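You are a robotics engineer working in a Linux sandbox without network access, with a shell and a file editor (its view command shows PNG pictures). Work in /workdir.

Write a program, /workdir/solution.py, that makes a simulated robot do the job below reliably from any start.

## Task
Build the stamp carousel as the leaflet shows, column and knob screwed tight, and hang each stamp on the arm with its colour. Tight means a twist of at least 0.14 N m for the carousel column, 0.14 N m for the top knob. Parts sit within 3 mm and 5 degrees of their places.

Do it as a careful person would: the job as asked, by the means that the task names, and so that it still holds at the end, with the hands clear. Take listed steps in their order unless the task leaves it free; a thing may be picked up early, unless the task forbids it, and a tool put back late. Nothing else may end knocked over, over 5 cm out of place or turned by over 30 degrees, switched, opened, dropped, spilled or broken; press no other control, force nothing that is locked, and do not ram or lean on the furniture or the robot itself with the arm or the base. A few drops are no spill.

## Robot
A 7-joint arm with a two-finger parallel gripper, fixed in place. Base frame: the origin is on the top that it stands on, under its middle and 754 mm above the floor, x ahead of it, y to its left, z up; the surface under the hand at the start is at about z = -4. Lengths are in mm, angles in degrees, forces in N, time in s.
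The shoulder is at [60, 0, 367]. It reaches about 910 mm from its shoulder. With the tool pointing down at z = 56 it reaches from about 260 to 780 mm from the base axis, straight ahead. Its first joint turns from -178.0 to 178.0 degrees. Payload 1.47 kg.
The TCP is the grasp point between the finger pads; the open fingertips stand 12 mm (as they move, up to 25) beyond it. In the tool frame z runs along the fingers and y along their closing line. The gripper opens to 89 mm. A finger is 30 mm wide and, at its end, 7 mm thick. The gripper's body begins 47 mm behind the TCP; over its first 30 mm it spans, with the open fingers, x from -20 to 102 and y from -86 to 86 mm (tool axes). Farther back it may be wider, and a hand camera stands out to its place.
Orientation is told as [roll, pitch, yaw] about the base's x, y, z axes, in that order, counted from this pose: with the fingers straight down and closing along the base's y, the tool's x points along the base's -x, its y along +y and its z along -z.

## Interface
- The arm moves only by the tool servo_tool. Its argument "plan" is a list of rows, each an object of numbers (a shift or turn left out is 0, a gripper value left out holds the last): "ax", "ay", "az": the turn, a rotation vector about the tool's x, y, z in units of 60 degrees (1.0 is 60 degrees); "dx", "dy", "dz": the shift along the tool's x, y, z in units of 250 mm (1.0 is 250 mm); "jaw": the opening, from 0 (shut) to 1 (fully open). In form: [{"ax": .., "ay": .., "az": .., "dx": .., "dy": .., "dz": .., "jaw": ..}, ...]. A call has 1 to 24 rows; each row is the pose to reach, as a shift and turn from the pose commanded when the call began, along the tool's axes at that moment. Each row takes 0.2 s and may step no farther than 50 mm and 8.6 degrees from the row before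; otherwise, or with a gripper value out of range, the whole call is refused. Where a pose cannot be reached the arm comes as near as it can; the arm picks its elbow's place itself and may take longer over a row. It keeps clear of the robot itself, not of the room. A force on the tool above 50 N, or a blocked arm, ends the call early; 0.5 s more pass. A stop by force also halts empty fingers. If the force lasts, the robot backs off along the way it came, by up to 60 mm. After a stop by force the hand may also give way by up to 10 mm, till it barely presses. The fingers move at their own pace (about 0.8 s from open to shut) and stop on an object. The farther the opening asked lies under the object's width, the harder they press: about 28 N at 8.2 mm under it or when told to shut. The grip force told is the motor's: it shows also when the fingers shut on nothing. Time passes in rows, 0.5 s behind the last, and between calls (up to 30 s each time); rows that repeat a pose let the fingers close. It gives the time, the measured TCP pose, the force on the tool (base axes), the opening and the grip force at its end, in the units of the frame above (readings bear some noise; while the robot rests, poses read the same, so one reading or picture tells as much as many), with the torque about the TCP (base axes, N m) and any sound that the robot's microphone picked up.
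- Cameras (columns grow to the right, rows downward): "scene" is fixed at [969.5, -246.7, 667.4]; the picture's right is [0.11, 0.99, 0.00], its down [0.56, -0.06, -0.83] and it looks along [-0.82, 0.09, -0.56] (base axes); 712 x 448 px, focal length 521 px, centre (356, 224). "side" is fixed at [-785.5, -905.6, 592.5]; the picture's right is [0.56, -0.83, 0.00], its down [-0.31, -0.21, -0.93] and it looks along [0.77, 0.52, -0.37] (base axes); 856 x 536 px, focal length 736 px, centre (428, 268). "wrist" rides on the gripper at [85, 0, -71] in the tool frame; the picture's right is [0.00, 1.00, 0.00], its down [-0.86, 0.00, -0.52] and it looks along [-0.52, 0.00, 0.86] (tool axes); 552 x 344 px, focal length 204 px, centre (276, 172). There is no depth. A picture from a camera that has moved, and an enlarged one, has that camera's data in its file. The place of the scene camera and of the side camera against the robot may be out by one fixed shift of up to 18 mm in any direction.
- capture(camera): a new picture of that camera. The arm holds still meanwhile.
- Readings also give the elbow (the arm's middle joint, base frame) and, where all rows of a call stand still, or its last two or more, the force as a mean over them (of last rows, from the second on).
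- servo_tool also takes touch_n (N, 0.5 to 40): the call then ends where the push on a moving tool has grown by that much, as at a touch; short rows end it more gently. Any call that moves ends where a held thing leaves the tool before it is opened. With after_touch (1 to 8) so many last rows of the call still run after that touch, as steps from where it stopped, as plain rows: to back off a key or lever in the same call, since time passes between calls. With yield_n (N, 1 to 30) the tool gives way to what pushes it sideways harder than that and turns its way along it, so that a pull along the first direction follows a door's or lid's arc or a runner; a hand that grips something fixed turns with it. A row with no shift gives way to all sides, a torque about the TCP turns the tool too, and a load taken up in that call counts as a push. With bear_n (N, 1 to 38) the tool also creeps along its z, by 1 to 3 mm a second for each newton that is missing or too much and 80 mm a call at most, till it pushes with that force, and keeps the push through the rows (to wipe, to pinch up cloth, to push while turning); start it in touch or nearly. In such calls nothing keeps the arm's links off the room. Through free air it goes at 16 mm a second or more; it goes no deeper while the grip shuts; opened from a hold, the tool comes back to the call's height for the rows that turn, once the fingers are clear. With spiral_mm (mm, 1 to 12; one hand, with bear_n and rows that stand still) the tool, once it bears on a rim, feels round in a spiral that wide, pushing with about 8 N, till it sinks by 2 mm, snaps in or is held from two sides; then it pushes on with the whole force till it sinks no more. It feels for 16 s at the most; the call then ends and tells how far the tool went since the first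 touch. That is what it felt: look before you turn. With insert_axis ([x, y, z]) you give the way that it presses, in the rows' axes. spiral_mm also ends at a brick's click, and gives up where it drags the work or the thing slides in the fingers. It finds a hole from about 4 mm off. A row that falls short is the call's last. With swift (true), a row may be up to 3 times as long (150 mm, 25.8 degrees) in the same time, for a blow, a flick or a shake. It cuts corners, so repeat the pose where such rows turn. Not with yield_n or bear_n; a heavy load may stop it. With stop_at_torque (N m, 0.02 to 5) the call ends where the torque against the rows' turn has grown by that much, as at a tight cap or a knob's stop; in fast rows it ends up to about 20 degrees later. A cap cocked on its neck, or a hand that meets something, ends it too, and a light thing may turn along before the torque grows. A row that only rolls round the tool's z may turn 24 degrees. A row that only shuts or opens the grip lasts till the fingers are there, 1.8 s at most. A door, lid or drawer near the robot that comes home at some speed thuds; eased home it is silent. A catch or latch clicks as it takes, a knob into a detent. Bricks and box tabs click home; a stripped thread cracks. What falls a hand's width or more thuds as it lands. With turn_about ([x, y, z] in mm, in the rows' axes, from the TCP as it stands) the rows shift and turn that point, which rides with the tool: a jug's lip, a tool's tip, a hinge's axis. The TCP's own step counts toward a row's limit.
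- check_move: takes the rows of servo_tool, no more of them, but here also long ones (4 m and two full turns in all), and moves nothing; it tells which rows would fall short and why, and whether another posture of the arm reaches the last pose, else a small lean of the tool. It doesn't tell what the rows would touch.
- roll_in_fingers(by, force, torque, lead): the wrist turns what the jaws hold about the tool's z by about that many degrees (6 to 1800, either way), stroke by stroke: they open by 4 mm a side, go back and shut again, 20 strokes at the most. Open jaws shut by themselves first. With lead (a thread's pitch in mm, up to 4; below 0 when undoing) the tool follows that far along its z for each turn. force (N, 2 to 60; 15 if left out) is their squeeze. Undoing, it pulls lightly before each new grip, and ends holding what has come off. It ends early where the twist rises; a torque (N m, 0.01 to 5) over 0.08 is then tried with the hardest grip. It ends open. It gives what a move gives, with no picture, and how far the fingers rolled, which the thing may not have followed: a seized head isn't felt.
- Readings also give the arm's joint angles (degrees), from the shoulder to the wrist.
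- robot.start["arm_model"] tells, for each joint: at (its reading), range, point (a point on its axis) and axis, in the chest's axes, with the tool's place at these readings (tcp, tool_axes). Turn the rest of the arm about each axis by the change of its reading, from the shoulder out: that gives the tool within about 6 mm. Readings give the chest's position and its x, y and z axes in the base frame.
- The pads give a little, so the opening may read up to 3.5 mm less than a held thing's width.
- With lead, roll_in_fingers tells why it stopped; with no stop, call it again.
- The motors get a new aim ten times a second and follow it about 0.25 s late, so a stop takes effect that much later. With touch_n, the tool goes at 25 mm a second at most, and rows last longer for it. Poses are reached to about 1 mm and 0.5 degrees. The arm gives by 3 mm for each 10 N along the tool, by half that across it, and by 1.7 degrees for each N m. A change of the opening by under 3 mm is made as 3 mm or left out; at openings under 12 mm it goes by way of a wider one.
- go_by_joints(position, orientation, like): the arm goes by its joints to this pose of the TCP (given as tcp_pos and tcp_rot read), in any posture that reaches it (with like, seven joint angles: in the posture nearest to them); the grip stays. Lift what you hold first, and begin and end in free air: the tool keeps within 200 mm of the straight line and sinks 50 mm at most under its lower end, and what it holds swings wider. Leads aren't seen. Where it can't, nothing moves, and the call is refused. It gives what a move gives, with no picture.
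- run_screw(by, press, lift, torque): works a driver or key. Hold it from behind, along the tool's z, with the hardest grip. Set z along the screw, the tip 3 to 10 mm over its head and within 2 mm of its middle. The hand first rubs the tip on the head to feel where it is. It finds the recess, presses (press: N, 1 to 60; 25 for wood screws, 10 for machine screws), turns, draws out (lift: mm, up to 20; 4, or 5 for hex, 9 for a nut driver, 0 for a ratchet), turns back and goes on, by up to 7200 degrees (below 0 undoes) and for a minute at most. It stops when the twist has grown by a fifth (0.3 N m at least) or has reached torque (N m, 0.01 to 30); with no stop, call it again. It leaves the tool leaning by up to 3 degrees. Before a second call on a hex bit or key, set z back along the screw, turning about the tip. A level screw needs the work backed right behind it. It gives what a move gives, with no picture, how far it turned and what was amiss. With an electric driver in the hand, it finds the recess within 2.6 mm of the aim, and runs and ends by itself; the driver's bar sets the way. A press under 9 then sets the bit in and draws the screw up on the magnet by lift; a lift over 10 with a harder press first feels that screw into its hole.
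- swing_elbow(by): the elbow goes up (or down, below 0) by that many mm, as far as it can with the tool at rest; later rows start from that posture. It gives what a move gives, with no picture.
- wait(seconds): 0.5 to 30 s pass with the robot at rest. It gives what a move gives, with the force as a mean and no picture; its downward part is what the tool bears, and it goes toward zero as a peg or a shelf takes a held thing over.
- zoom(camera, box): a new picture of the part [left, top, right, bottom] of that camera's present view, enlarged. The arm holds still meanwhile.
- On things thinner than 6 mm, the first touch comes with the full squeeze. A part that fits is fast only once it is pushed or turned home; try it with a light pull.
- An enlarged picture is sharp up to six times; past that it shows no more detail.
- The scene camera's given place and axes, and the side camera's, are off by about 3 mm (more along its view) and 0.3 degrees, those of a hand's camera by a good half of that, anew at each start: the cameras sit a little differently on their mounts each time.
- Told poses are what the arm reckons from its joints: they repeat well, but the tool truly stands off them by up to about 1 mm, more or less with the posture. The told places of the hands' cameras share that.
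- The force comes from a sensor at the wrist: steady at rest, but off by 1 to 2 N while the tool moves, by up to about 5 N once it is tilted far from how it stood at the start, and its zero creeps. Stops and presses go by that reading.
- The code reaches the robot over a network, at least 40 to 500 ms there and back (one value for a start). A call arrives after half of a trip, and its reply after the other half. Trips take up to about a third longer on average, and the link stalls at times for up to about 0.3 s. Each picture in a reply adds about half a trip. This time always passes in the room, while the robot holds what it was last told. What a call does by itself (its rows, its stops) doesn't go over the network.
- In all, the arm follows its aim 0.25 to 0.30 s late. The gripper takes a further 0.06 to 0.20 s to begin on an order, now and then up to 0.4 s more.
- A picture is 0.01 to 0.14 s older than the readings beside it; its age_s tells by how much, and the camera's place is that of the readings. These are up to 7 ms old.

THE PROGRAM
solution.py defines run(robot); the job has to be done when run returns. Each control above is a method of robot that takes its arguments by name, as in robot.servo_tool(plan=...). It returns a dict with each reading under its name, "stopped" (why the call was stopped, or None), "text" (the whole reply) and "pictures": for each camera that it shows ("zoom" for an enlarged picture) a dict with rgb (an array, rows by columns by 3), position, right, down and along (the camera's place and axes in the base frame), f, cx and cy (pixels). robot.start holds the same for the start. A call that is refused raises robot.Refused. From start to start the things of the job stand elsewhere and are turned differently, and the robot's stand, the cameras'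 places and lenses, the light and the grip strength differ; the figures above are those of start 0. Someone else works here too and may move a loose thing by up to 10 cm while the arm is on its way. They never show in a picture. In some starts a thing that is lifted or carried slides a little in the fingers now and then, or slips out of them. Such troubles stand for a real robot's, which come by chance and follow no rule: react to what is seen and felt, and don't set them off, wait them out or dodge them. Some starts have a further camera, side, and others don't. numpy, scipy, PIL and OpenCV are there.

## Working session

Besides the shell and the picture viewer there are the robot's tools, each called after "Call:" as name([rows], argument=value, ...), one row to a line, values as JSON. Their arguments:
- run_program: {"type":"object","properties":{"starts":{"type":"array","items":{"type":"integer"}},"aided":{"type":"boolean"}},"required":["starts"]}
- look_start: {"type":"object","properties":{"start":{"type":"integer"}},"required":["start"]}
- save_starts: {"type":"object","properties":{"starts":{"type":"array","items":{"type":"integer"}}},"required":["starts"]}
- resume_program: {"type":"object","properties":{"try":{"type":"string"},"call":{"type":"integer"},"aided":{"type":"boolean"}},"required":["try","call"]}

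Start 0 reads:
time: 0.0
tcp_pos: [327.5, -366.4, 233.8]
tcp_rot: [0.0, -0.1, -0.1]
force: [0.0, 0.0, 0.0]
ft_torque: [0.0, 0.0, 0.0]
finger_gap: 88.8
gripper_force: 0.1
joint angles: [-51.6, 4.0, -2.3, 128.6, 0.3, 47.4, 126.0]
elbow: [104.0, -59.1, 656.1]
chest position: [0.1, 0.1, 367.0]
chest axes: [[1.0, -0.0001, 0.0], [0.0001, 1.0, 0.0], [0.0, 0.0, 1.0]]
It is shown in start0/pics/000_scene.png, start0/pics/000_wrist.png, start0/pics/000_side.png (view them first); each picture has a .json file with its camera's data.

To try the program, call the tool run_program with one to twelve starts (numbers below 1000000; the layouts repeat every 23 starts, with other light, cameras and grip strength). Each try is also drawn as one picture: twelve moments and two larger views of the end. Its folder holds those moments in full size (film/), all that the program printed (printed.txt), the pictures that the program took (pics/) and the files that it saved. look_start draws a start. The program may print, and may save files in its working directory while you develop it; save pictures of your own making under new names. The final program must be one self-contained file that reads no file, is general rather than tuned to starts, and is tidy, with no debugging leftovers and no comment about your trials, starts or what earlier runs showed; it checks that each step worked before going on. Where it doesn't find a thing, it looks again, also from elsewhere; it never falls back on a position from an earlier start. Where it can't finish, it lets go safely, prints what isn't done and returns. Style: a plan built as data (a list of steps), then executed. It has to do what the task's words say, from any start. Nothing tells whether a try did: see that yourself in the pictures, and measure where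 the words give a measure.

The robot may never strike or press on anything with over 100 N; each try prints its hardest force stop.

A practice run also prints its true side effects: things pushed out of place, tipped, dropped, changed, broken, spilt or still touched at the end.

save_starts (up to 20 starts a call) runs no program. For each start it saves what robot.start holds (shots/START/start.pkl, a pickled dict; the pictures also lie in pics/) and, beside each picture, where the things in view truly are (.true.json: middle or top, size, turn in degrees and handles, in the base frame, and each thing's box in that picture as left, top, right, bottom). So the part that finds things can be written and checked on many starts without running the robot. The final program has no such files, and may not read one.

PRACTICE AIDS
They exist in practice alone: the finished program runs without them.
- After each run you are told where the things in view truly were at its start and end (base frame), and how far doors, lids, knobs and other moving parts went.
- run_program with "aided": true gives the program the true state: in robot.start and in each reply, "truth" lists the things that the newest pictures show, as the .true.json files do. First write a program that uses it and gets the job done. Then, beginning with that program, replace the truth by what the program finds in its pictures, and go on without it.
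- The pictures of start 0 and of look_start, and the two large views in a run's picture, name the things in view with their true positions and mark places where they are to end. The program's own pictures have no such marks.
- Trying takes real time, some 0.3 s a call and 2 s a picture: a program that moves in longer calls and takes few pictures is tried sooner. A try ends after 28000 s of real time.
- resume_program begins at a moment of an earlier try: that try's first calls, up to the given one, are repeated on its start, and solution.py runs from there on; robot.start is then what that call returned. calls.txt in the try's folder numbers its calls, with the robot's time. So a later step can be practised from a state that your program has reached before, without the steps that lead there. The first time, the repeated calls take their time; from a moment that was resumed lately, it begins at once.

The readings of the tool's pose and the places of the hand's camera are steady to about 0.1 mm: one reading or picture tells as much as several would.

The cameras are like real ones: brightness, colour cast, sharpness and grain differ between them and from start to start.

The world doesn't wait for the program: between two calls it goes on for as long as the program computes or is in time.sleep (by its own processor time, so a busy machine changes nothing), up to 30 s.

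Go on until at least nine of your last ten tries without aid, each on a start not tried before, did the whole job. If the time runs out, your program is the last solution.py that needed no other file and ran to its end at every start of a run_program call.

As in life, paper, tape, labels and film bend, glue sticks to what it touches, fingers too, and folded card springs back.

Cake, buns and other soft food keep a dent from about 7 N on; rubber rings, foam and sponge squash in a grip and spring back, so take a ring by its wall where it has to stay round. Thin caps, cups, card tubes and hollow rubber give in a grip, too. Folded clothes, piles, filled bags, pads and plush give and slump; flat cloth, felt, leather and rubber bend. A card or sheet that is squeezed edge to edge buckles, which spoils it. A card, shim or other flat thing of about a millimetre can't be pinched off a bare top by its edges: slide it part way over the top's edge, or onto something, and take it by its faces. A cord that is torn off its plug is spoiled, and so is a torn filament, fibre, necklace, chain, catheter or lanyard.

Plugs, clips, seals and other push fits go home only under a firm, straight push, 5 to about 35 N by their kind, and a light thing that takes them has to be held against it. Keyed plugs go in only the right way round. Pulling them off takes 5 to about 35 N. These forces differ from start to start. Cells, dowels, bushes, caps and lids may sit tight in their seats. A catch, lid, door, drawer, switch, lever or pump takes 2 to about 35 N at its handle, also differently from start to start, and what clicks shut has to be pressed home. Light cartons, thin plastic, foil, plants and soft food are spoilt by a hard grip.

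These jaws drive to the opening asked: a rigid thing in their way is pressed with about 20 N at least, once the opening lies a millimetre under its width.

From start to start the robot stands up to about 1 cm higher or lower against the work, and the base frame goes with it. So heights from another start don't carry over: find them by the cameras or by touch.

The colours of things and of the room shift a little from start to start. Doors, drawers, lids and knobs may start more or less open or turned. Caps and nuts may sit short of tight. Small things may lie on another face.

```bash
cd /workdir && ls -laR . | head -50 && for f in start0/pics/*.json; do echo $f; cat $f; echo; done; nproc; free -g; python3 -c "import cv2, scipy, numpy; print(cv2.__version__, scipy.__version__, numpy.__version__)"
```

```text
.:
total 16
drwxr-xr-x  4 agent agent 4096 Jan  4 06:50 .
drwxr-xr-x 22 root  root  4096 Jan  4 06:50 ..
drwxr-xr-x  2 agent agent 4096 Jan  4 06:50 pics
drwxr-xr-x  3 agent agent 4096 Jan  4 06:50 start0

./pics:
total 8
drwxr-xr-x 2 agent agent 4096 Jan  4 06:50 .
drwxr-xr-x 4 agent agent 4096 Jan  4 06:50 ..

./start0:
total 12
drwxr-xr-x 3 agent agent 4096 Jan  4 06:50 .
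drwxr-xr-x 4 agent agent 4096 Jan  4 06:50 ..
drwxr-xr-x 2 agent agent 4096 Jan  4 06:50 pics

./start0/pics:
total 1232
drwxr-xr-x 2 agent agent   4096 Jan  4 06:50 .
drwxr-xr-x 3 agent agent   4096 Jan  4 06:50 ..
-rw-r--r-- 1 agent agent    194 Jan  1  1970 000_scene.json
-rw-r--r-- 1 agent agent 406564 Jan  1  1970 000_scene.png
-rw-r--r-- 1 agent agent    195 Jan  1  1970 000_side.json
-rw-r--r-- 1 agent agent 592588 Jan  1  1970 000_side.png
-rw-r--r-- 1 agent agent    193 Jan  1  1970 000_wrist.json
-rw-r--r-- 1 agent agent 234301 Jan  1  1970 000_wrist.png
start0/pics/000_scene.json
{"position": [969.5, -246.7, 667.4], "right": [0.1054, 0.9944, 0.0], "down": [0.5588, -0.0592, -0.8272], "along": [-0.8226, 0.0872, -0.562], "f": 521.3, "cx": 356.0, "cy": 224.0, "age_s": 0.043}
start0/pics/000_side.json
{"position": [-785.5, -905.6, 592.5], "right": [0.5558, -0.8313, 0.0], "down": [-0.3084, -0.2062, -0.9286], "along": [0.772, 0.5162, -0.371], "f": 736.3, "cx": 428.0, "cy": 268.0, "age_s": 0.024}
start0/pics/000_wrist.json
{"position": [242.2, -366.9, 304.4], "right": [0.0039, 1.0, 0.0019], "down": [0.8563, -0.0043, 0.5164], "along": [0.5164, -0.0004, -0.8563], "f": 203.9, "cx": 276.0, "cy": 172.0, "age_s": 0.03}
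2
               total        used        free      shared  buff/cache   available
Mem:               3           0           3           0           0           3
Swap:              0           0           0
4.12.0 1.16.1 2.3.5
```

View /workdir/start0/pics/000_scene.png

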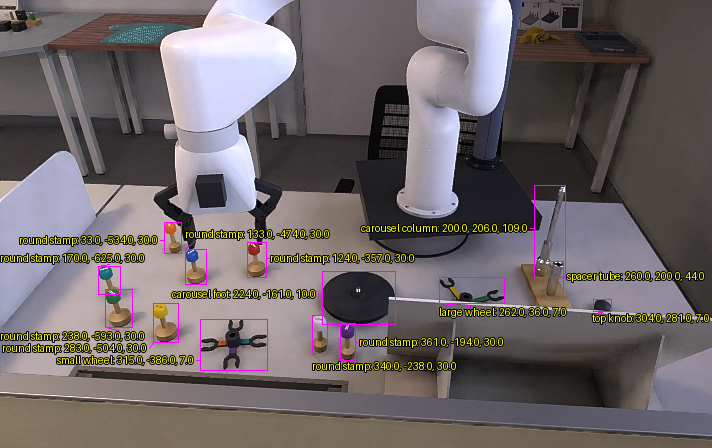

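View /workdir/start0/pics/000_wrist.png

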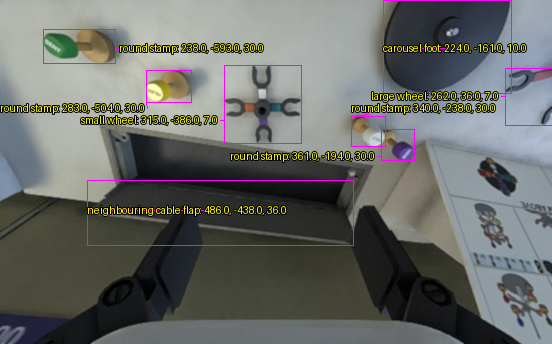

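View /workdir/start0/pics/000_side.png

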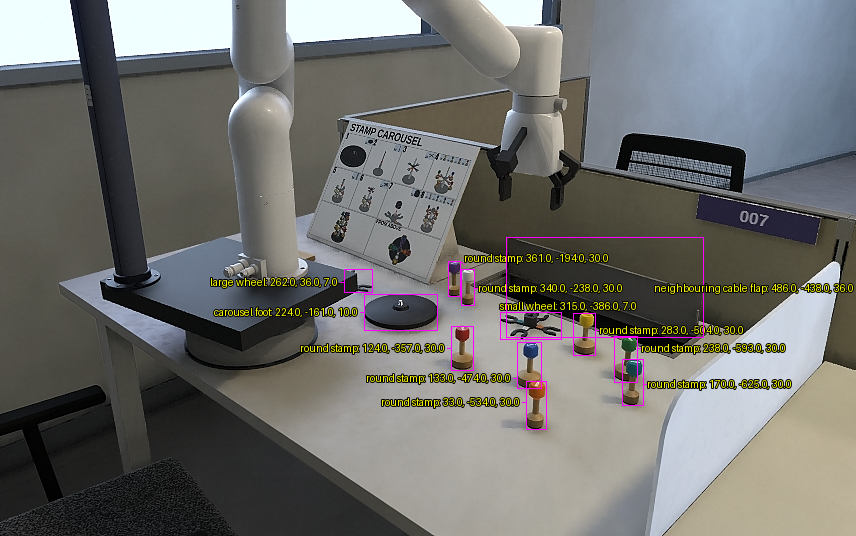

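Call:
save_starts(starts=[0,1,2,3,4,5,6,7,8,9,10,11])

```text
shots/0: start.pkl, pics/000_scene.true.json, pics/000_wrist.true.json, pics/000_side.true.json
shots/1: start.pkl, pics/000_scene.true.json, pics/000_wrist.true.json, pics/000_side.true.json
shots/2: start.pkl, pics/000_scene.true.json, pics/000_wrist.true.json, pics/000_side.true.json
shots/3: start.pkl, pics/000_scene.true.json, pics/000_wrist.true.json, pics/000_side.true.json
shots/4: start.pkl, pics/000_scene.true.json, pics/000_wrist.true.json, pics/000_side.true.json
shots/5: start.pkl, pics/000_scene.true.json, pics/000_wrist.true.json, pics/000_side.true.json
shots/6: start.pkl, pics/000_scene.true.json, pics/000_wrist.true.json, pics/000_side.true.json
shots/7: start.pkl, pics/000_scene.true.json, pics/000_wrist.true.json, pics/000_side.true.json
shots/8: start.pkl, pics/000_scene.true.json, pics/000_wrist.true.json, pics/000_side.true.json
shots/9: start.pkl, pics/000_scene.true.json, pics/000_wrist.true.json, pics/000_side.true.json
shots/10: start.pkl, pics/000_scene.true.json, pics/000_wrist.true.json, pics/000_side.true.json
shots/11: start.pkl, pics/000_scene.true.json, pics/000_wrist.true.json, pics/000_side.true.json
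```

```bash
cd /workdir && ls -R shots | head -40; cat shots/0/pics/000_scene.true.json; python3 -c "
import pickle
d=pickle.load(open('shots/0/start.pkl','rb'))
for k,v in d.items():
    if k!='pictures': print(k,v)
print({k:{kk:(vv.shape if kk=='rgb' else vv) for kk,vv in v.items()} for k,v in d['pictures'].items()})
"
```

```text
shots:
0
1
10
11
2
3
4
5
6
7
8
9

shots/0:
pics
start.pkl

shots/0/pics:
000_scene.json
000_scene.png
000_scene.true.json
000_side.json
000_side.png
000_side.true.json
000_wrist.json
000_wrist.png
000_wrist.true.json

shots/1:
pics
start.pkl

shots/1/pics:
000_scene.json
000_scene.png
000_scene.true.json
000_side.json
000_side.png
000_side.true.json
{"time_s": 0.0, "things": [{"name": "carousel foot", "centre": [224.0, -161.0, 10.0], "size": [138.0, 138.0, 28.0], "yaw": -98.0, "tilt": 0, "foot_top_z": [-4.0, 24.0], "box": [322, 271, 395, 324]}, {"name": "spacer tube", "centre": [260.0, 200.0, 44.0], "size": [18.0, 17.0, 72.0], "yaw": -95.0, "tilt": 0, "foot_top_z": [8.0, 80.0], "box": [545, 261, 563, 297]}, {"name": "round stamp", "centre": [124.0, -357.0, 30.0], "size": [36.0, 36.0, 67.0], "yaw": -137.0, "tilt": 0, "foot_top_z": [-4.0, 63.0], "box": [247, 242, 266, 277]}, {"name": "round stamp", "centre": [133.0, -474.0, 30.0], "size": [36.0, 36.0, 67.0], "yaw": 133.0, "tilt": 0, "foot_top_z": [-4.0, 63.0], "box": [185, 249, 206, 284]}, {"name": "round stamp", "centre": [238.0, -593.0, 30.0], "size": [36.0, 36.0, 67.0], "yaw": 47.0, "tilt": 0, "foot_top_z": [-4.0, 63.0], "box": [105, 289, 132, 327]}, {"name": "round stamp", "centre": [283.0, -504.0, 30.0], "size": [36.0, 36.0, 67.0], "yaw": -113.0, "tilt": 0, "foot_top_z": [-4.0, 63.0], "box": [153, 303, 178, 342]}, {"name": "large wheel", "centre": [262.0, 36.0, 7.0], "size": [160.0, 160.0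, 22.0], "yaw": -75.0, "tilt": 0, "foot_top_z": [-4.0, 18.0], "box": [439, 277, 504, 303]}, {"name": "round stamp", "centre": [33.0, -534.0, 30.0], "size": [24.0, 24.0, 67.0], "yaw": -173.0, "tilt": 0, "foot_top_z": [-4.0, 63.0], "box": [164, 222, 181, 253]}, {"name": "round stamp", "centre": [361.0, -194.0, 30.0], "size": [24.0, 24.0, 67.0], "yaw": 158.0, "tilt": 0, "foot_top_z": [-4.0, 63.0], "box": [340, 323, 355, 360]}, {"name": "round stamp", "centre": [170.0, -625.0, 30.0], "size": [24.0, 24.0, 67.0], "yaw": 112.0, "tilt": 0, "foot_top_z": [-4.0, 63.0], "box": [98, 266, 120, 294]}, {"name": "round stamp", "centre": [340.0, -238.0, 30.0], "size": [24.0, 24.0, 67.0], "yaw": -110.0, "tilt": 0, "foot_top_z": [-4.0, 63.0], "box": [312, 315, 327, 353]}, {"name": "small wheel", "centre": [315.0, -386.0, 7.0], "size": [112.0, 112.0, 22.0], "yaw": -90.0, "tilt": 0, "foot_top_z": [-4.0, 18.0], "box": [200, 319, 267, 370]}, {"name": "carousel column", "centre": [200.0, 206.0, 109.0], "size": [25.0, 25.0, 200.0], "yaw": -95.0, "tilt": 0, "foot_top_z": [8.0, 209.0], "box": [534, 185, 565, 277]}, {"name": "top knob", "centre": [304.0, 281.0, 7.0], "size": [28.0, 28.0, 21.0], "yaw": -103.0, "tilt": 0, "foot_top_z": [-4.0, 17.0], "box": [593, 299, 611, 311]}, {"name": "neighbouring cable flap", "centre": [486.0, -438.0, 36.0], "handles": [[485.0, -438.0, 74.0]], "moves": "turns", "axis": [0.17, 0.99, 0.0], "pivot": [485.0, -438.0, -5.0], "now": 89.4, "shut_open": [0.0, 105.0]}]}stopped None
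text time: 0.0
tcp_pos: [327.5, -366.4, 233.8]
tcp_rot: [0.0, -0.1, -0.1]
force: [0.0, 0.0, 0.0]
ft_torque: [0.0, 0.0, 0.0]
finger_gap: 88.8
gripper_force: 0.1
joint angles: [-51.6, 4.0, -2.3, 128.6, 0.3, 47.4, 126.0]
elbow: [104.0, -59.1, 656.1]
chest position: [0.1, 0.1, 367.0]
chest axes: [[1.0, -0.0001, 0.0], [0.0001, 1.0, 0.0], [0.0, 0.0, 1.0]]
time 0.0
tcp_pos [327.5, -366.4, 233.8]
tcp_rot [0.0, -0.1, -0.1]
force [0.0, 0.0, 0.0]
ft_torque [0.0, 0.0, 0.0]
finger_gap 88.8
gripper_force 0.1
joint angles [-51.6, 4.0, -2.3, 128.6, 0.3, 47.4, 126.0]
elbow [104.0, -59.1, 656.1]
chest position [0.1, 0.1, 367.0]
chest axes [[1.0, -0.0001, 0.0], [0.0001, 1.0, 0.0], [0.0, 0.0, 1.0]]
arm_model {'at': [-51.6, 4.04, -2.3, 128.58, 0.33, 47.38, 125.98], 'range': [[-175.0, 175.0], [-116.0, 118.0], [-175.0, 175.0], [-3.0, 181.0], [-175.0, 175.0], [-95.0, 178.0], [-175.0, 175.0]], 'point': [[60.0, 0.0, 0.0], [60.0, 0.0, 0.0], [72.8, -16.2, 292.3], [103.7, -58.5, 288.6], [282.7, -304.9, 113.7], [282.7, -304.9, 113.7], [327.3, -366.4, 16.7]], 'axis': [[0.0, 0.0, 1.0], [0.7837, 0.6211, 0.0], [0.0438, -0.0553, 0.9975], [0.808, 0.5892, -0.0028], [0.432, -0.5958, -0.6771], [0.8103, 0.586, 0.0014], [0.0012, 0.0007, -1.0]], 'slides': [False, False, False, False, False, False, False], 'tcp': [327.5, -366.3, -133.1], 'tool_axes': [[-1.0, 0.0019, -0.0012], [0.0019, 1.0, 0.0007], [0.0012, 0.0007, -1.0]]}
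{'scene': {'position': array([ 969.5, -246.7,  667.4]), 'right': array([0.1054, 0.9944, 0.    ]), 'down': array([ 0.5588, -0.0592, -0.8272]), 'along': array([-0.8226,  0.0872, -0.562 ]), 'f': 521.3, 'cx': 356.0, 'cy': 224.0, 'age_s': 0.043, 'rgb': (448, 712, 3)}, 'wrist': {'position': array([ 242.2, -366.9,  304.4]), 'right': array([0.0039, 1.    , 0.0019]), 'down': array([ 0.8563, -0.0043,  0.5164]), 'along': array([ 5.164e-01, -4.000e-04, -8.563e-01]), 'f': 203.9, 'cx': 276.0, 'cy': 172.0, 'age_s': 0.03, 'rgb': (344, 552, 3)}, 'side': {'position': array([-785.5, -905.6,  592.5]), 'right': array([ 0.5558, -0.8313,  0.    ]), 'down': array([-0.3084, -0.2062, -0.9286]), 'along': array([ 0.772 ,  0.5162, -0.371 ]), 'f': 736.3, 'cx': 428.0, 'cy': 268.0, 'age_s': 0.024, 'rgb': (536, 856, 3)}}
```

Call:
save_starts(starts=[12,13,14,15,16,17,18,19,20,21,22])

```text
shots/12: start.pkl, pics/000_scene.true.json, pics/000_wrist.true.json, pics/000_side.true.json
shots/13: start.pkl, pics/000_scene.true.json, pics/000_wrist.true.json, pics/000_side.true.json
shots/14: start.pkl, pics/000_scene.true.json, pics/000_wrist.true.json, pics/000_side.true.json
shots/15: start.pkl, pics/000_scene.true.json, pics/000_wrist.true.json, pics/000_side.true.json
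shots/16: start.pkl, pics/000_scene.true.json, pics/000_wrist.true.json, pics/000_side.true.json
shots/17: start.pkl, pics/000_scene.true.json, pics/000_wrist.true.json, pics/000_side.true.json
shots/18: start.pkl, pics/000_scene.true.json, pics/000_wrist.true.json, pics/000_side.true.json
shots/19: start.pkl, pics/000_scene.true.json, pics/000_wrist.true.json, pics/000_side.true.json
shots/20: start.pkl, pics/000_scene.true.json, pics/000_wrist.true.json, pics/000_side.true.json
shots/21: start.pkl, pics/000_scene.true.json, pics/000_wrist.true.json, pics/000_side.true.json
shots/22: start.pkl, pics/000_scene.true.json, pics/000_wrist.true.json, pics/000_side.true.json
```

```bash
cd /workdir && mkdir -p dev && cat > dev/sheet.py <<'EOF'
import sys, cv2, numpy as np
def sheet(files, out, cols=3, w=None, labels=None):
    ims=[cv2.imread(f) if isinstance(f,str) else f for f in files]
    if w: ims=[cv2.resize(i,(w,int(i.shape[0]*w/i.shape[1])),interpolation=cv2.INTER_AREA if w<i.shape[1] else cv2.INTER_CUBIC) for i in ims]
    H=max(i.shape[0] for i in ims); W=max(i.shape[1] for i in ims)
    rows=(len(ims)+cols-1)//cols
    S=np.zeros((rows*H,cols*W,3),np.uint8)
    for k,i in enumerate(ims):
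        r,c=divmod(k,cols); S[r*H:r*H+i.shape[0],c*W:c*W+i.shape[1]]=i
        if labels: cv2.putText(S,str(labels[k]),(c*W+4,r*H+18),0,0.6,(0,255,255),2)
    cv2.imwrite(out,S)
if __name__=='__main__':
    sheet(sys.argv[4:],sys.argv[1],int(sys.argv[2]),int(sys.argv[3]) or None,[f.split('/')[-1][:-4] for f in sys.argv[4:]])
EOF
python3 - <<'EOF'
import sys; sys.path.insert(0,'dev')
from sheet import *
for k in range(0,23,12):
    r=list(range(k,min(23,k+12)))
    sheet([f'shots/{i}/pics/000_scene.png' for i in r],f'dev/scene_{k}.png',3,660,r)
    sheet([f'shots/{i}/pics/000_side.png' for i in r],f'dev/side_{k}.png',3,660,r)
    sheet([f'shots/{i}/pics/000_wrist.png' for i in r],f'dev/wrist_{k}.png',3,552,r)
import json,pickle,glob
for i in range(23):
    d=pickle.load(open(f'shots/{i}/start.pkl','rb'))
    print('==',i,d['tcp_pos'],d['tcp_rot'],d['joint angles'])
    for c,p in d['pictures'].items(): print('  ',c,p['position'],p['along'],p['f'],p['rgb'].shape)
    T={}
    for f in glob.glob(f'shots/{i}/pics/*.true.json'):
        for t in json.load(open(f))['things']: T[(t['name'],tuple(t['centre']))]=t
    print('  ','; '.join(f"{k[0].replace('round ','').replace('carousel ','')} {[int(x) for x in k[1]]} {[int(x) for x in t.get('size',[])]}" for k,t in sorted(T.items())))
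EOF
```

```text
== 0 [327.5, -366.4, 233.8] [0.0, -0.1, -0.1] [-51.6, 4.0, -2.3, 128.6, 0.3, 47.4, 126.0]
   scene [ 969.5 -246.7  667.4] [-0.8226  0.0872 -0.562 ] 521.3 (448, 712, 3)
   wrist [ 242.2 -366.9  304.4] [ 5.164e-01 -4.000e-04 -8.563e-01] 203.9 (344, 552, 3)
   side [-785.5 -905.6  592.5] [ 0.772   0.5162 -0.371 ] 736.3 (536, 856, 3)
   column [200, 206, 109] [25, 25, 200]; foot [224, -161, 10] [138, 138, 28]; large wheel [262, 36, 7] [160, 160, 22]; neighbouring cable flap [486, -438, 36] []; stamp [33, -534, 30] [24, 24, 67]; stamp [124, -357, 30] [36, 36, 67]; stamp [133, -474, 30] [36, 36, 67]; stamp [170, -625, 30] [24, 24, 67]; stamp [238, -593, 30] [36, 36, 67]; stamp [283, -504, 30] [36, 36, 67]; stamp [340, -238, 30] [24, 24, 67]; stamp [361, -194, 30] [24, 24, 67]; small wheel [315, -386, 7] [112, 112, 22]; spacer tube [260, 200, 44] [18, 17, 72]; top knob [304, 281, 7] [28, 28, 21]
== 1 [452.5, -98.1, 329.1] [0.0, 0.0, 0.0] [-102.8, -53.9, 67.4, 125.6, 48.5, 84.7, 126.1]
   scene [-435.3 -768.7  642. ] [ 0.5727  0.5857 -0.5736] 525.5 (448, 712, 3)
   wrist [367.5 -99.  399.7] [ 5.164e-01 -4.000e-04 -8.563e-01] 203.9 (344, 552, 3)
   side [  444.4 -1325.7   584.1] [-0.2415  0.8902 -0.3863] 736.3 (536, 856, 3)
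   column [226, 203, 111] [25, 25, 200]; foot [230, -197, 13] [138, 138, 28]; large wheel [274, 26, 10] [160, 160, 22]; leaflet [520, 27, 132] [420, 193, 265]; stamp [-54, -511, 32] [24, 24, 67]; stamp [-40, -415, 32] [36, 36, 67]; stamp [2, -221, 32] [36, 36, 67]; stamp [71, -319, 32] [36, 36, 67]; stamp [108, -467, 32] [24, 24, 67]; stamp [119, -603, 32] [24, 24, 67]; stamp [167, -459, 32] [24, 24, 67]; stamp [172, -547, 32] [36, 36, 67]; small wheel [183, -361, 10] [112, 112, 22]; spacer tube [284, 189, 47] [18, 17, 72]; top knob [353, 254, 9] [28, 28, 21]
== 2 [435.6, -157.4, 291.6] [0.0, -0.1, 0.0] [-110.6, -50.8, 72.4, 129.4, 49.3, 77.2, 118.3]
   scene [429.6 517.1 797.4] [-0.2665 -0.571  -0.7765] 440.1 (448, 712, 3)
   wrist [ 350.4 -158.2  362.4] [ 5.189e-01  7.000e-04 -8.549e-01] 203.9 (344, 552, 3)
   side [-221.3 -953.6  508.4] [ 0.4666  0.7706 -0.4341] 719.8 (536, 856, 3)
   column [108, 267, 110] [25, 25, 200]; foot [269, -98, 12] [138, 138, 28]; large wheel [216, 121, 9] [160, 160, 22]; leaflet [479, 163, 130] [420, 193, 265]; neighbouring cable flap [583, -308, 37] []; stamp [82, -272, 31] [36, 36, 67]; stamp [169, -210, 31] [36, 36, 67]; stamp [210, -593, 31] [36, 36, 67]; stamp [237, -340, 31] [24, 24, 67]; stamp [267, -599, 31] [36, 36, 67]; stamp [309, -417, 31] [24, 24, 67]; stamp [319, -477, 31] [24, 24, 67]; stamp [386, -164, 31] [24, 24, 67]; small wheel [351, -279, 9] [112, 112, 22]; spacer tube [168, 275, 46] [18, 17, 72]; top knob [57, 285, 8] [28, 28, 21]
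== 3 [278.5, -324.7, 253.5] [0.1, 0.0, -0.1] [-59.9, -9.2, 3.8, 139.8, 0.9, 49.4, 123.4]
   scene [  617.3 -1005.    990.8] [-0.3503  0.6119 -0.7091] 615.4 (448, 712, 3)
   wrist [ 193.5 -325.   324.3] [ 5.181e-01 -2.000e-04 -8.554e-01] 203.9 (344, 552, 3)
   side [-316.  -856.4  360.2] [ 0.6     0.7431 -0.2963] 715.8 (536, 856, 3)
   column [215, 204, 112] [25, 25, 200]; foot [229, -193, 14] [138, 138, 28]; large wheel [252, 33, 11] [160, 160, 22]; neighbouring cable flap [525, -448, 39] []; stamp [-27, -395, 33] [36, 36, 67]; stamp [48, -518, 33] [36, 36, 67]; stamp [72, -382, 33] [24, 24, 67]; stamp [173, -557, 33] [24, 24, 67]; stamp [196, -451, 33] [36, 36, 67]; stamp [211, -337, 33] [24, 24, 67]; stamp [232, -520, 33] [24, 24, 67]; stamp [358, -218, 33] [36, 36, 67]; small wheel [330, -374, 11] [112, 112, 22]; spacer tube [275, 196, 48] [18, 17, 72]; top knob [303, 258, 10] [28, 28, 21]
== 4 [165.1, -503.4, 336.8] [0.0, 0.0, 0.0] [-76.7, 8.1, -1.6, 105.5, 0.3, 66.4, 101.6]
   scene [604.6  54.8 986.4] [-0.3182 -0.3239 -0.891 ] 440.4 (448, 712, 3)
   wrist [  80.1 -504.   407.3] [ 0.5158 -0.0017 -0.8567] 203.9 (344, 552, 3)
   side [ -438.9 -1029.4   477.6] [ 0.7025  0.623  -0.3439] 736.3 (536, 856, 3)
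   column [237, 97, 111] [25, 25, 200]; foot [277, -259, 13] [138, 138, 28]; large wheel [258, -61, 10] [160, 160, 22]; stamp [67, -398, 32] [24, 24, 67]; stamp [80, -574, 32] [36, 36, 67]; stamp [117, -344, 32] [24, 24, 67]; stamp [141, -288, 32] [36, 36, 67]; stamp [211, -479, 32] [24, 24, 67]; stamp [270, -723, 32] [24, 24, 67]; stamp [338, -621, 32] [36, 36, 67]; stamp [380, -769, 32] [36, 36, 67]; small wheel [355, -460, 10] [112, 112, 22]; spacer tube [297, 96, 47] [18, 17, 72]; top knob [278, 153, 9] [28, 28, 21]
== 5 [273.0, -240.0, 242.2] [0.0, 0.1, 0.1] [-52.5, -22.4, 4.1, 153.8, 2.1, 48.6, 129.9]
   scene [ 852.3  774.4 1116.1] [-0.3282 -0.584  -0.7424] 615.4 (448, 712, 3)
   wrist [ 188.  -240.9  312.9] [ 0.5152  0.0011 -0.8571] 203.9 (344, 552, 3)
   side [1100.1  572.2  415.5] [-0.6647 -0.6549 -0.3595] 711.8 (536, 856, 3)
   column [681, 253, 106] [25, 25, 200]; foot [440, -70, 8] [138, 138, 28]; large wheel [597, 52, 5] [160, 160, 22]; neighbouring cable flap [390, -449, 33] []; stamp [-1, -198, 28] [36, 36, 67]; stamp [93, -194, 28] [36, 36, 67]; stamp [150, -159, 28] [36, 36, 67]; stamp [206, -225, 28] [24, 24, 67]; stamp [219, -112, 28] [36, 36, 67]; stamp [304, 7, 28] [24, 24, 67]; stamp [341, -183, 28] [24, 24, 67]; stamp [446, -213, 28] [24, 24, 67]; small wheel [117, -302, 5] [112, 112, 22]; spacer tube [725, 211, 42] [18, 17, 72]; top knob [813, 108, 5] [28, 28, 21]
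== 6 [419.5, 150.9, 336.9] [0.2, 0.1, -0.1] [72.3, -22.5, -44.4, 130.9, -16.8, 66.5, -142.9]
   scene [  29.  -728.2  905. ] [ 0.3207  0.5331 -0.7829] 481.0 (448, 712, 3)
   wrist [334.4 149.9 407.7] [ 0.5152  0.0011 -0.8571] 203.9 (344, 552, 3)
   side [  -98.7 -1340.5   565.4] [ 0.3159  0.8918 -0.3238] 736.3 (536, 856, 3)
   column [172, 264, 104] [25, 25, 200]; foot [293, -125, 5] [138, 138, 28]; large wheel [251, 100, 2] [160, 160, 22]; leaflet [477, 194, 124] [420, 193, 265]; peg board [232, 268, 7] [60, 180, 31]; stamp [217, -321, 25] [24, 24, 67]; stamp [236, -414, 25] [36, 36, 67]; stamp [302, -295, 25] [36, 36, 67]; stamp [345, -392, 25] [36, 36, 67]; stamp [376, -487, 25] [24, 24, 67]; stamp [377, -553, 25] [24, 24, 67]; stamp [451, -172, 25] [36, 36, 67]; stamp [487, -538, 25] [24, 24, 67]; small wheel [454, -329, 2] [112, 112, 22]; spacer tube [232, 268, 39] [18, 17, 72]; top knob [295, 360, 2] [28, 28, 21]
== 7 [314.5, -307.1, 310.7] [-0.1, -0.1, 0.0] [-55.7, -12.5, 5.0, 133.0, 1.3, 59.4, 128.6]
   scene [ -83.8 -813.   742.9] [ 0.3491  0.6476 -0.6773] 499.3 (448, 712, 3)
   wrist [ 229.4 -307.6  381.3] [ 0.5197 -0.0025 -0.8543] 203.9 (344, 552, 3)
   side [213.4 824.8 382.4] [-0.0025 -0.9399 -0.3415] 681.7 (536, 856, 3)
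   column [204, 290, 103] [25, 25, 200]; foot [298, -76, 5] [138, 138, 28]; large wheel [229, 138, 2] [160, 160, 22]; neighbouring cable flap [647, -253, 31] []; stamp [138, -269, 25] [24, 24, 67]; stamp [181, -133, 25] [24, 24, 67]; stamp [243, -534, 25] [36, 36, 67]; stamp [269, -272, 25] [36, 36, 67]; stamp [324, -375, 25] [36, 36, 67]; stamp [344, -221, 25] [24, 24, 67]; stamp [415, -369, 25] [24, 24, 67]; stamp [438, -493, 25] [36, 36, 67]; small wheel [470, -231, 2] [112, 112, 22]; spacer tube [263, 301, 39] [18, 17, 72]; top knob [114, 306, 2] [28, 28, 21]
== 8 [462.2, -33.5, 271.4] [0.0, -0.1, 0.0] [78.9, -41.6, -74.3, 133.0, -43.7, 67.6, -150.7]
   scene [ 369.  -828.8  668.8] [-0.0306  0.8049 -0.5926] 553.2 (448, 712, 3)
   wrist [376.7 -34.2 342. ] [ 5.190e-01  7.000e-04 -8.548e-01] 203.9 (344, 552, 3)
   side [-341.5  732.2  358.6] [ 0.6802 -0.6696 -0.2981] 714.9 (536, 856, 3)
   column [13, 310, 109] [25, 25, 200]; foot [330, 111, 10] [138, 138, 28]; large wheel [207, 249, 7] [160, 160, 22]; neighbouring cable flap [703, 67, 36] []; stamp [300, -54, 30] [36, 36, 67]; stamp [307, -137, 30] [36, 36, 67]; stamp [400, -149, 30] [36, 36, 67]; stamp [430, -300, 30] [24, 24, 67]; stamp [431, -205, 30] [36, 36, 67]; stamp [493, -257, 30] [24, 24, 67]; stamp [532, -231, 30] [24, 24, 67]; stamp [540, -357, 30] [24, 24, 67]; small wheel [500, -88, 7] [112, 112, 22]; spacer tube [67, 337, 44] [18, 17, 72]; top knob [130, 474, 7] [28, 28, 21]
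== 9 [449.4, -108.8, 273.8] [0.0, 0.0, -0.1] [-104.8, -54.3, 74.2, 131.1, 53.2, 77.5, 123.3]
   scene [ 528.8 -976.9  813.5] [-0.0999  0.7122 -0.6949] 552.5 (448, 712, 3)
   wrist [ 364.4 -109.4  344.5] [ 0.5176 -0.0013 -0.8556] 203.9 (344, 552, 3)
   side [  159.5 -1522.3   553.2] [ 0.2109  0.9274 -0.3089] 736.3 (536, 856, 3)
   column [172, 101, 111] [25, 25, 200]; foot [436, -194, 13] [138, 138, 28]; large wheel [272, -57, 10] [160, 160, 22]; leaflet [499, 169, 132] [420, 193, 265]; peg board [226, 128, 15] [60, 180, 31]; stamp [345, -330, 33] [24, 24, 67]; stamp [470, -561, 33] [36, 36, 67]; stamp [482, -374, 33] [24, 24, 67]; stamp [584, -423, 33] [24, 24, 67]; stamp [635, -178, 33] [36, 36, 67]; stamp [658, -445, 33] [36, 36, 67]; stamp [728, -409, 33] [24, 24, 67]; stamp [736, -478, 33] [36, 36, 67]; small wheel [672, -298, 10] [112, 112, 22]; spacer tube [226, 128, 47] [18, 17, 72]; top knob [308, 201, 10] [28, 28, 21]
== 10 [472.0, 215.3, 272.9] [0.1, 0.0, -0.1] [13.6, 2.7, 14.1, 123.2, -0.7, 54.2, -151.8]
   scene [ 231.7 -635.4  942.6] [-0.1165  0.4777 -0.8708] 411.8 (448, 712, 3)
   wrist [386.9 214.5 343.7] [ 0.5153  0.0013 -0.857 ] 203.9 (344, 552, 3)
   side [-126.7 -908.1  486.7] [ 0.4164  0.8236 -0.3852] 736.3 (536, 856, 3)
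   column [154, 333, 103] [25, 25, 200]; foot [240, -23, 5] [138, 138, 28]; large wheel [221, 179, 2] [160, 160, 22]; leaflet [483, 259, 124] [420, 193, 265]; peg board [214, 340, 7] [60, 180, 31]; stamp [61, -216, 25] [36, 36, 67]; stamp [134, -331, 25] [24, 24, 67]; stamp [170, -244, 25] [36, 36, 67]; stamp [174, -145, 25] [24, 24, 67]; stamp [248, -265, 25] [36, 36, 67]; stamp [283, -389, 25] [24, 24, 67]; stamp [385, -305, 25] [24, 24, 67]; stamp [408, -475, 25] [36, 36, 67]; small wheel [373, -193, 2] [112, 112, 22]; spacer tube [214, 340, 39] [18, 17, 72]; top knob [318, 435, 2] [28, 28, 21]
== 11 [492.7, -206.7, 256.2] [0.0, 0.0, -0.1] [-18.3, 6.5, -7.4, 121.4, 1.1, 52.1, 153.7]
   scene [-244.  -762.1  730.8] [ 0.4542  0.5462 -0.7038] 487.5 (448, 712, 3)
   wrist [ 407.2 -207.4  326.9] [ 5.180e-01 -2.000e-04 -8.554e-01] 203.9 (344, 552, 3)
   side [147.8 631.5 503.6] [ 0.1178 -0.862  -0.493 ] 603.5 (536, 856, 3)
   column [241, 175, 102] [25, 25, 200]; foot [203, -202, 4] [138, 138, 28]; large wheel [244, -1, 1] [160, 160, 22]; leaflet [522, -11, 123] [420, 193, 265]; neighbouring cable flap [509, -494, 29] []; stamp [88, -558, 24] [24, 24, 67]; stamp [134, -634, 24] [36, 36, 67]; stamp [147, -349, 24] [36, 36, 67]; stamp [158, -544, 24] [36, 36, 67]; stamp [165, -409, 24] [24, 24, 67]; stamp [217, -621, 24] [24, 24, 67]; stamp [256, -532, 24] [24, 24, 67]; stamp [336, -199, 24] [36, 36, 67]; small wheel [304, -428, 1] [112, 112, 22]; spacer tube [301, 171, 38] [18, 17, 72]; top knob [288, 214, 7] [28, 28, 21]
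== 12 [432.5, -275.5, 299.0] [0.0, 0.0, 0.0] [-35.2, 0.5, -1.3, 121.1, 0.0, 58.4, 143.5]
   scene [542.1 485.4 731.7] [-0.391  -0.5786 -0.7158] 423.6 (448, 712, 3)
   wrist [ 347.4 -276.4  369.7] [ 0.5174 -0.001  -0.8558] 203.9 (344, 552, 3)
   side [-403.1 -775.2  432.7] [ 0.6707  0.6187 -0.409 ] 636.7 (536, 856, 3)
   column [188, 209, 108] [25, 25, 200]; foot [224, -160, 9] [138, 138, 28]; large wheel [240, 36, 6] [160, 160, 22]; leaflet [502, 64, 128] [420, 193, 265]; neighbouring cable flap [466, -452, 34] []; stamp [-142, -411, 29] [24, 24, 67]; stamp [-36, -391, 29] [36, 36, 67]; stamp [15, -223, 29] [24, 24, 67]; stamp [27, -383, 29] [36, 36, 67]; stamp [119, -525, 29] [36, 36, 67]; stamp [140, -477, 29] [24, 24, 67]; stamp [253, -553, 29] [24, 24, 67]; stamp [276, -479, 29] [36, 36, 67]; small wheel [231, -340, 6] [112, 112, 22]; spacer tube [247, 198, 43] [18, 17, 72]; top knob [258, 253, 6] [28, 28, 21]
== 13 [227.1, -357.4, 332.4] [0.0, 0.0, 0.0] [-70.4, -14.5, 5.0, 131.1, 1.4, 63.4, 113.9]
   scene [-305.4 -683.2  801.9] [ 0.5475  0.409  -0.7301] 540.1 (448, 712, 3)
   wrist [ 142.1 -358.1  403.1] [ 0.5169  0.0015 -0.8561] 203.9 (344, 552, 3)
   side [ 602.3 -935.6  515.9] [-0.504   0.7129 -0.4875] 700.4 (536, 856, 3)
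   column [207, 127, 110] [25, 25, 200]; foot [264, -231, 12] [138, 138, 28]; large wheel [267, -40, 9] [160, 160, 22]; neighbouring cable flap [522, -511, 37] []; stamp [-36, -427, 31] [36, 36, 67]; stamp [52, -392, 31] [24, 24, 67]; stamp [109, -509, 31] [24, 24, 67]; stamp [146, -416, 31] [24, 24, 67]; stamp [211, -476, 31] [36, 36, 67]; stamp [216, -637, 31] [36, 36, 67]; stamp [221, -352, 31] [36, 36, 67]; stamp [338, -572, 31] [24, 24, 67]; small wheel [342, -393, 9] [112, 112, 22]; spacer tube [266, 118, 46] [18, 17, 72]; top knob [362, 178, 8] [28, 28, 21]
== 14 [458.4, 61.8, 278.7] [-0.1, 0.1, -0.1] [86.8, -32.2, -71.0, 133.2, -34.5, 63.2, -143.8]
   scene [139.1 717.8 683.6] [ 0.0739 -0.774  -0.6288] 510.6 (448, 712, 3)
   wrist [373.4  61.4 349.6] [ 0.5153 -0.0015 -0.857 ] 203.9 (344, 552, 3)
   side [ 180.3 -920.3  508.6] [-0.1092  0.8647 -0.4903] 642.4 (536, 856, 3)
   column [219, 299, 111] [25, 25, 200]; foot [274, -86, 13] [138, 138, 28]; large wheel [260, 120, 10] [160, 160, 22]; leaflet [528, 129, 131] [420, 193, 265]; peg board [277, 287, 14] [60, 180, 31]; stamp [57, -276, 32] [36, 36, 67]; stamp [177, -438, 32] [36, 36, 67]; stamp [182, -222, 32] [36, 36, 67]; stamp [190, -340, 32] [24, 24, 67]; stamp [223, -479, 32] [24, 24, 67]; stamp [241, -435, 32] [24, 24, 67]; stamp [294, -361, 32] [36, 36, 67]; stamp [303, -483, 32] [24, 24, 67]; small wheel [300, -256, 10] [112, 112, 22]; spacer tube [277, 287, 47] [18, 17, 72]; top knob [348, 314, 16] [28, 28, 21]
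== 15 [399.0, -326.1, 283.7] [0.0, 0.0, 0.0] [-40.1, 2.8, -3.8, 121.1, 0.2, 56.1, 135.9]
   scene [ -33.9 -804.6  782. ] [ 0.269   0.7095 -0.6513] 597.2 (448, 712, 3)
   wrist [ 314.1 -327.   354.3] [ 5.174e-01  5.000e-04 -8.558e-01] 203.9 (344, 552, 3)
   side [418.3 839.2 548.3] [-0.2122 -0.8227 -0.5274] 604.5 (536, 856, 3)
   column [139, 323, 110] [25, 25, 200]; foot [341, 2, 12] [138, 138, 28]; large wheel [196, 204, 9] [160, 160, 22]; neighbouring cable flap [636, -160, 37] []; stamp [94, -268, 31] [36, 36, 67]; stamp [172, -360, 31] [36, 36, 67]; stamp [313, -251, 31] [36, 36, 67]; stamp [358, -214, 31] [24, 24, 67]; stamp [413, -381, 31] [24, 24, 67]; stamp [424, -257, 31] [24, 24, 67]; stamp [472, -322, 31] [24, 24, 67]; stamp [505, -379, 31] [36, 36, 67]; small wheel [437, -157, 9] [112, 112, 22]; spacer tube [196, 341, 46] [18, 17, 72]; top knob [276, 438, 8] [28, 28, 21]
== 16 [462.3, 9.9, 287.9] [0.1, 0.0, 0.0] [75.8, -29.7, -67.9, 132.9, -30.9, 62.9, -153.8]
   scene [-148.7 -749.4  672.4] [ 0.4365  0.6279 -0.6444] 522.3 (448, 712, 3)
   wrist [377.2   9.2 358.7] [ 5.166e-01 -6.000e-04 -8.562e-01] 203.9 (344, 552, 3)
   side [671.6 595.3 528.4] [-0.4767 -0.7014 -0.5299] 610.2 (536, 856, 3)
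   column [204, 267, 104] [25, 25, 200]; foot [234, -108, 6] [138, 138, 28]; large wheel [252, 113, 3] [160, 160, 22]; leaflet [501, 167, 124] [420, 193, 265]; neighbouring cable flap [581, -309, 31] []; stamp [9, -374, 25] [36, 36, 67]; stamp [42, -236, 25] [36, 36, 67]; stamp [142, -307, 25] [24, 24, 67]; stamp [227, -296, 25] [24, 24, 67]; stamp [281, -506, 25] [36, 36, 67]; stamp [287, -370, 25] [24, 24, 67]; stamp [390, -456, 25] [36, 36, 67]; stamp [399, -80, 25] [24, 24, 67]; small wheel [341, -270, 3] [112, 112, 22]; spacer tube [264, 269, 40] [18, 17, 72]; top knob [237, 324, 2] [28, 28, 21]
== 17 [100.2, -462.0, 266.8] [0.0, 0.0, 0.0] [-83.0, 2.9, -2.1, 124.0, 0.1, 53.1, 94.9]
   scene [ 836.6 -376.9  669.8] [-0.7501  0.2476 -0.6132] 608.7 (448, 712, 3)
   wrist [  15.3 -462.8  337.5] [ 0.5172 -0.0014 -0.8559] 203.9 (344, 552, 3)
   side [532.4 584.6 503.3] [-0.3602 -0.8053 -0.4708] 674.9 (536, 856, 3)
   column [357, 159, 103] [25, 25, 200]; foot [225, -223, 5] [138, 138, 28]; large wheel [294, -1, 2] [160, 160, 22]; neighbouring cable flap [279, -572, 30] []; stamp [-121, -293, 25] [36, 36, 67]; stamp [-85, -424, 25] [24, 24, 67]; stamp [-69, -209, 25] [36, 36, 67]; stamp [-43, -354, 25] [24, 24, 67]; stamp [-7, -561, 25] [24, 24, 67]; stamp [-7, -426, 25] [36, 36, 67]; stamp [26, -257, 25] [36, 36, 67]; stamp [131, -337, 25] [24, 24, 67]; small wheel [93, -474, 2] [112, 112, 22]; spacer tube [402, 120, 39] [18, 17, 72]; top knob [477, 84, 14] [28, 28, 21]
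== 18 [376.8, 169.3, 243.7] [0.0, 0.0, 0.0] [61.1, -17.0, -32.6, 146.5, -12.1, 48.7, -142.3]
   scene [ 597.9 -609.8  776.2] [-0.4666  0.4515 -0.7606] 516.4 (448, 712, 3)
   wrist [291.6 168.8 314.3] [ 5.158e-01 -7.000e-04 -8.567e-01] 203.9 (344, 552, 3)
   side [  -81.8 -1219.8   597.9] [ 0.2595  0.879  -0.4001] 736.3 (536, 856, 3)
   column [142, 287, 112] [25, 25, 200]; foot [261, -84, 14] [138, 138, 28]; large wheel [229, 135, 11] [160, 160, 22]; leaflet [455, 206, 132] [420, 193, 265]; peg board [202, 292, 15] [60, 180, 31]; stamp [78, -401, 33] [36, 36, 67]; stamp [134, -297, 33] [36, 36, 67]; stamp [137, -459, 33] [24, 24, 67]; stamp [195, -234, 33] [36, 36, 67]; stamp [219, -302, 33] [24, 24, 67]; stamp [278, -263, 33] [24, 24, 67]; stamp [320, -477, 33] [24, 24, 67]; stamp [417, -353, 33] [36, 36, 67]; small wheel [403, -242, 11] [112, 112, 22]; spacer tube [202, 292, 48] [18, 17, 72]; top knob [218, 341, 10] [28, 28, 21]
== 19 [338.4, -314.5, 318.1] [-0.1, 0.0, 0.0] [-52.7, -8.8, 4.1, 128.1, 0.7, 60.7, 131.0]
   scene [-108.  -876.7  719.5] [ 0.4006  0.6129 -0.6811] 496.5 (448, 712, 3)
   wrist [ 253.4 -315.1  388.6] [ 0.5178 -0.0024 -0.8555] 203.9 (344, 552, 3)
   side [598.7 552.1 550.1] [-0.3778 -0.7541 -0.5371] 611.9 (536, 856, 3)
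   column [219, 149, 106] [25, 25, 200]; foot [301, -177, 8] [138, 138, 28]; large wheel [302, 16, 5] [160, 160, 22]; neighbouring cable flap [558, -428, 33] []; stamp [36, -422, 27] [36, 36, 67]; stamp [118, -361, 27] [36, 36, 67]; stamp [134, -234, 27] [24, 24, 67]; stamp [222, -658, 27] [36, 36, 67]; stamp [245, -474, 27] [24, 24, 67]; stamp [287, -531, 27] [24, 24, 67]; stamp [387, -527, 27] [24, 24, 67]; stamp [393, -294, 27] [36, 36, 67]; small wheel [387, -401, 6] [112, 112, 22]; spacer tube [279, 149, 42] [18, 17, 72]; top knob [244, 232, 4] [28, 28, 21]
== 20 [404.3, -188.5, 287.4] [0.0, 0.0, 0.0] [-63.2, -14.3, 33.0, 136.3, 9.3, 56.2, 143.8]
   scene [ -70.2 -727.9  657.4] [ 0.3531  0.7056 -0.6144] 556.7 (448, 712, 3)
   wrist [ 319.4 -189.1  358.2] [ 5.169e-01 -7.000e-04 -8.561e-01] 203.9 (344, 552, 3)
   side [ 795.8 -607.5  518.5] [-0.601   0.6172 -0.5078] 666.5 (536, 856, 3)
   column [216, 331, 106] [25, 25, 200]; foot [311, -25, 8] [138, 138, 28]; large wheel [235, 170, 5] [160, 160, 22]; neighbouring cable flap [614, -231, 32] []; stamp [8, -222, 27] [36, 36, 67]; stamp [83, -321, 27] [24, 24, 67]; stamp [216, -251, 27] [36, 36, 67]; stamp [222, -152, 27] [24, 24, 67]; stamp [288, -239, 27] [24, 24, 67]; stamp [321, -345, 27] [36, 36, 67]; stamp [397, -396, 27] [36, 36, 67]; stamp [425, -58, 27] [24, 24, 67]; small wheel [406, -200, 5] [112, 112, 22]; spacer tube [276, 335, 42] [18, 17, 72]; top knob [281, 395, 4] [28, 28, 21]
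== 21 [203.8, -337.5, 250.8] [0.0, 0.0, 0.0] [-72.3, -13.7, 5.3, 144.7, 1.7, 48.9, 111.7]
   scene [576.1 447.6 718.6] [-0.3927 -0.613  -0.6856] 419.8 (448, 712, 3)
   wrist [ 118.8 -338.3  321.2] [ 0.5171 -0.0012 -0.8559] 203.9 (344, 552, 3)
   side [-550.9  815.4  719.8] [ 0.5223 -0.728  -0.4442] 736.3 (536, 856, 3)
   column [189, 154, 111] [25, 25, 200]; foot [209, -215, 13] [138, 138, 28]; large wheel [236, -17, 10] [160, 160, 22]; neighbouring cable flap [488, -489, 38] []; stamp [-8, -318, 32] [24, 24, 67]; stamp [2, -418, 32] [36, 36, 67]; stamp [39, -544, 32] [24, 24, 67]; stamp [113, -650, 32] [24, 24, 67]; stamp [157, -489, 32] [36, 36, 67]; stamp [196, -669, 32] [36, 36, 67]; stamp [275, -580, 32] [36, 36, 67]; stamp [342, -176, 32] [24, 24, 67]; small wheel [242, -374, 10] [112, 112, 22]; spacer tube [248, 160, 47] [18, 17, 72]; top knob [249, 212, 9] [28, 28, 21]
== 22 [293.0, -259.9, 304.1] [0.2, 0.1, 0.2] [-53.8, -22.0, 5.2, 142.4, 2.3, 59.7, 129.7]
   scene [  61.1 -859.7  664.1] [ 0.0766  0.7638 -0.6409] 475.2 (448, 712, 3)
   wrist [ 208.  -261.1  375.2] [ 0.5161  0.0047 -0.8565] 203.9 (344, 552, 3)
   side [ -561.7 -1302.7  1056.2] [ 0.4629  0.6936 -0.5519] 736.3 (536, 856, 3)
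   column [232, 326, 105] [25, 25, 200]; foot [259, -29, 7] [138, 138, 28]; large wheel [267, 162, 4] [160, 160, 22]; neighbouring cable flap [527, -293, 32] []; stamp [-9, -168, 26] [36, 36, 67]; stamp [126, -204, 26] [24, 24, 67]; stamp [141, -322, 26] [24, 24, 67]; stamp [145, -456, 26] [24, 24, 67]; stamp [189, -145, 26] [36, 36, 67]; stamp [260, -518, 26] [36, 36, 67]; stamp [328, -468, 26] [24, 24, 67]; stamp [351, -148, 26] [36, 36, 67]; small wheel [331, -317, 4] [112, 112, 22]; spacer tube [292, 320, 41] [18, 17, 72]; top knob [286, 380, 3] [28, 28, 21]
```

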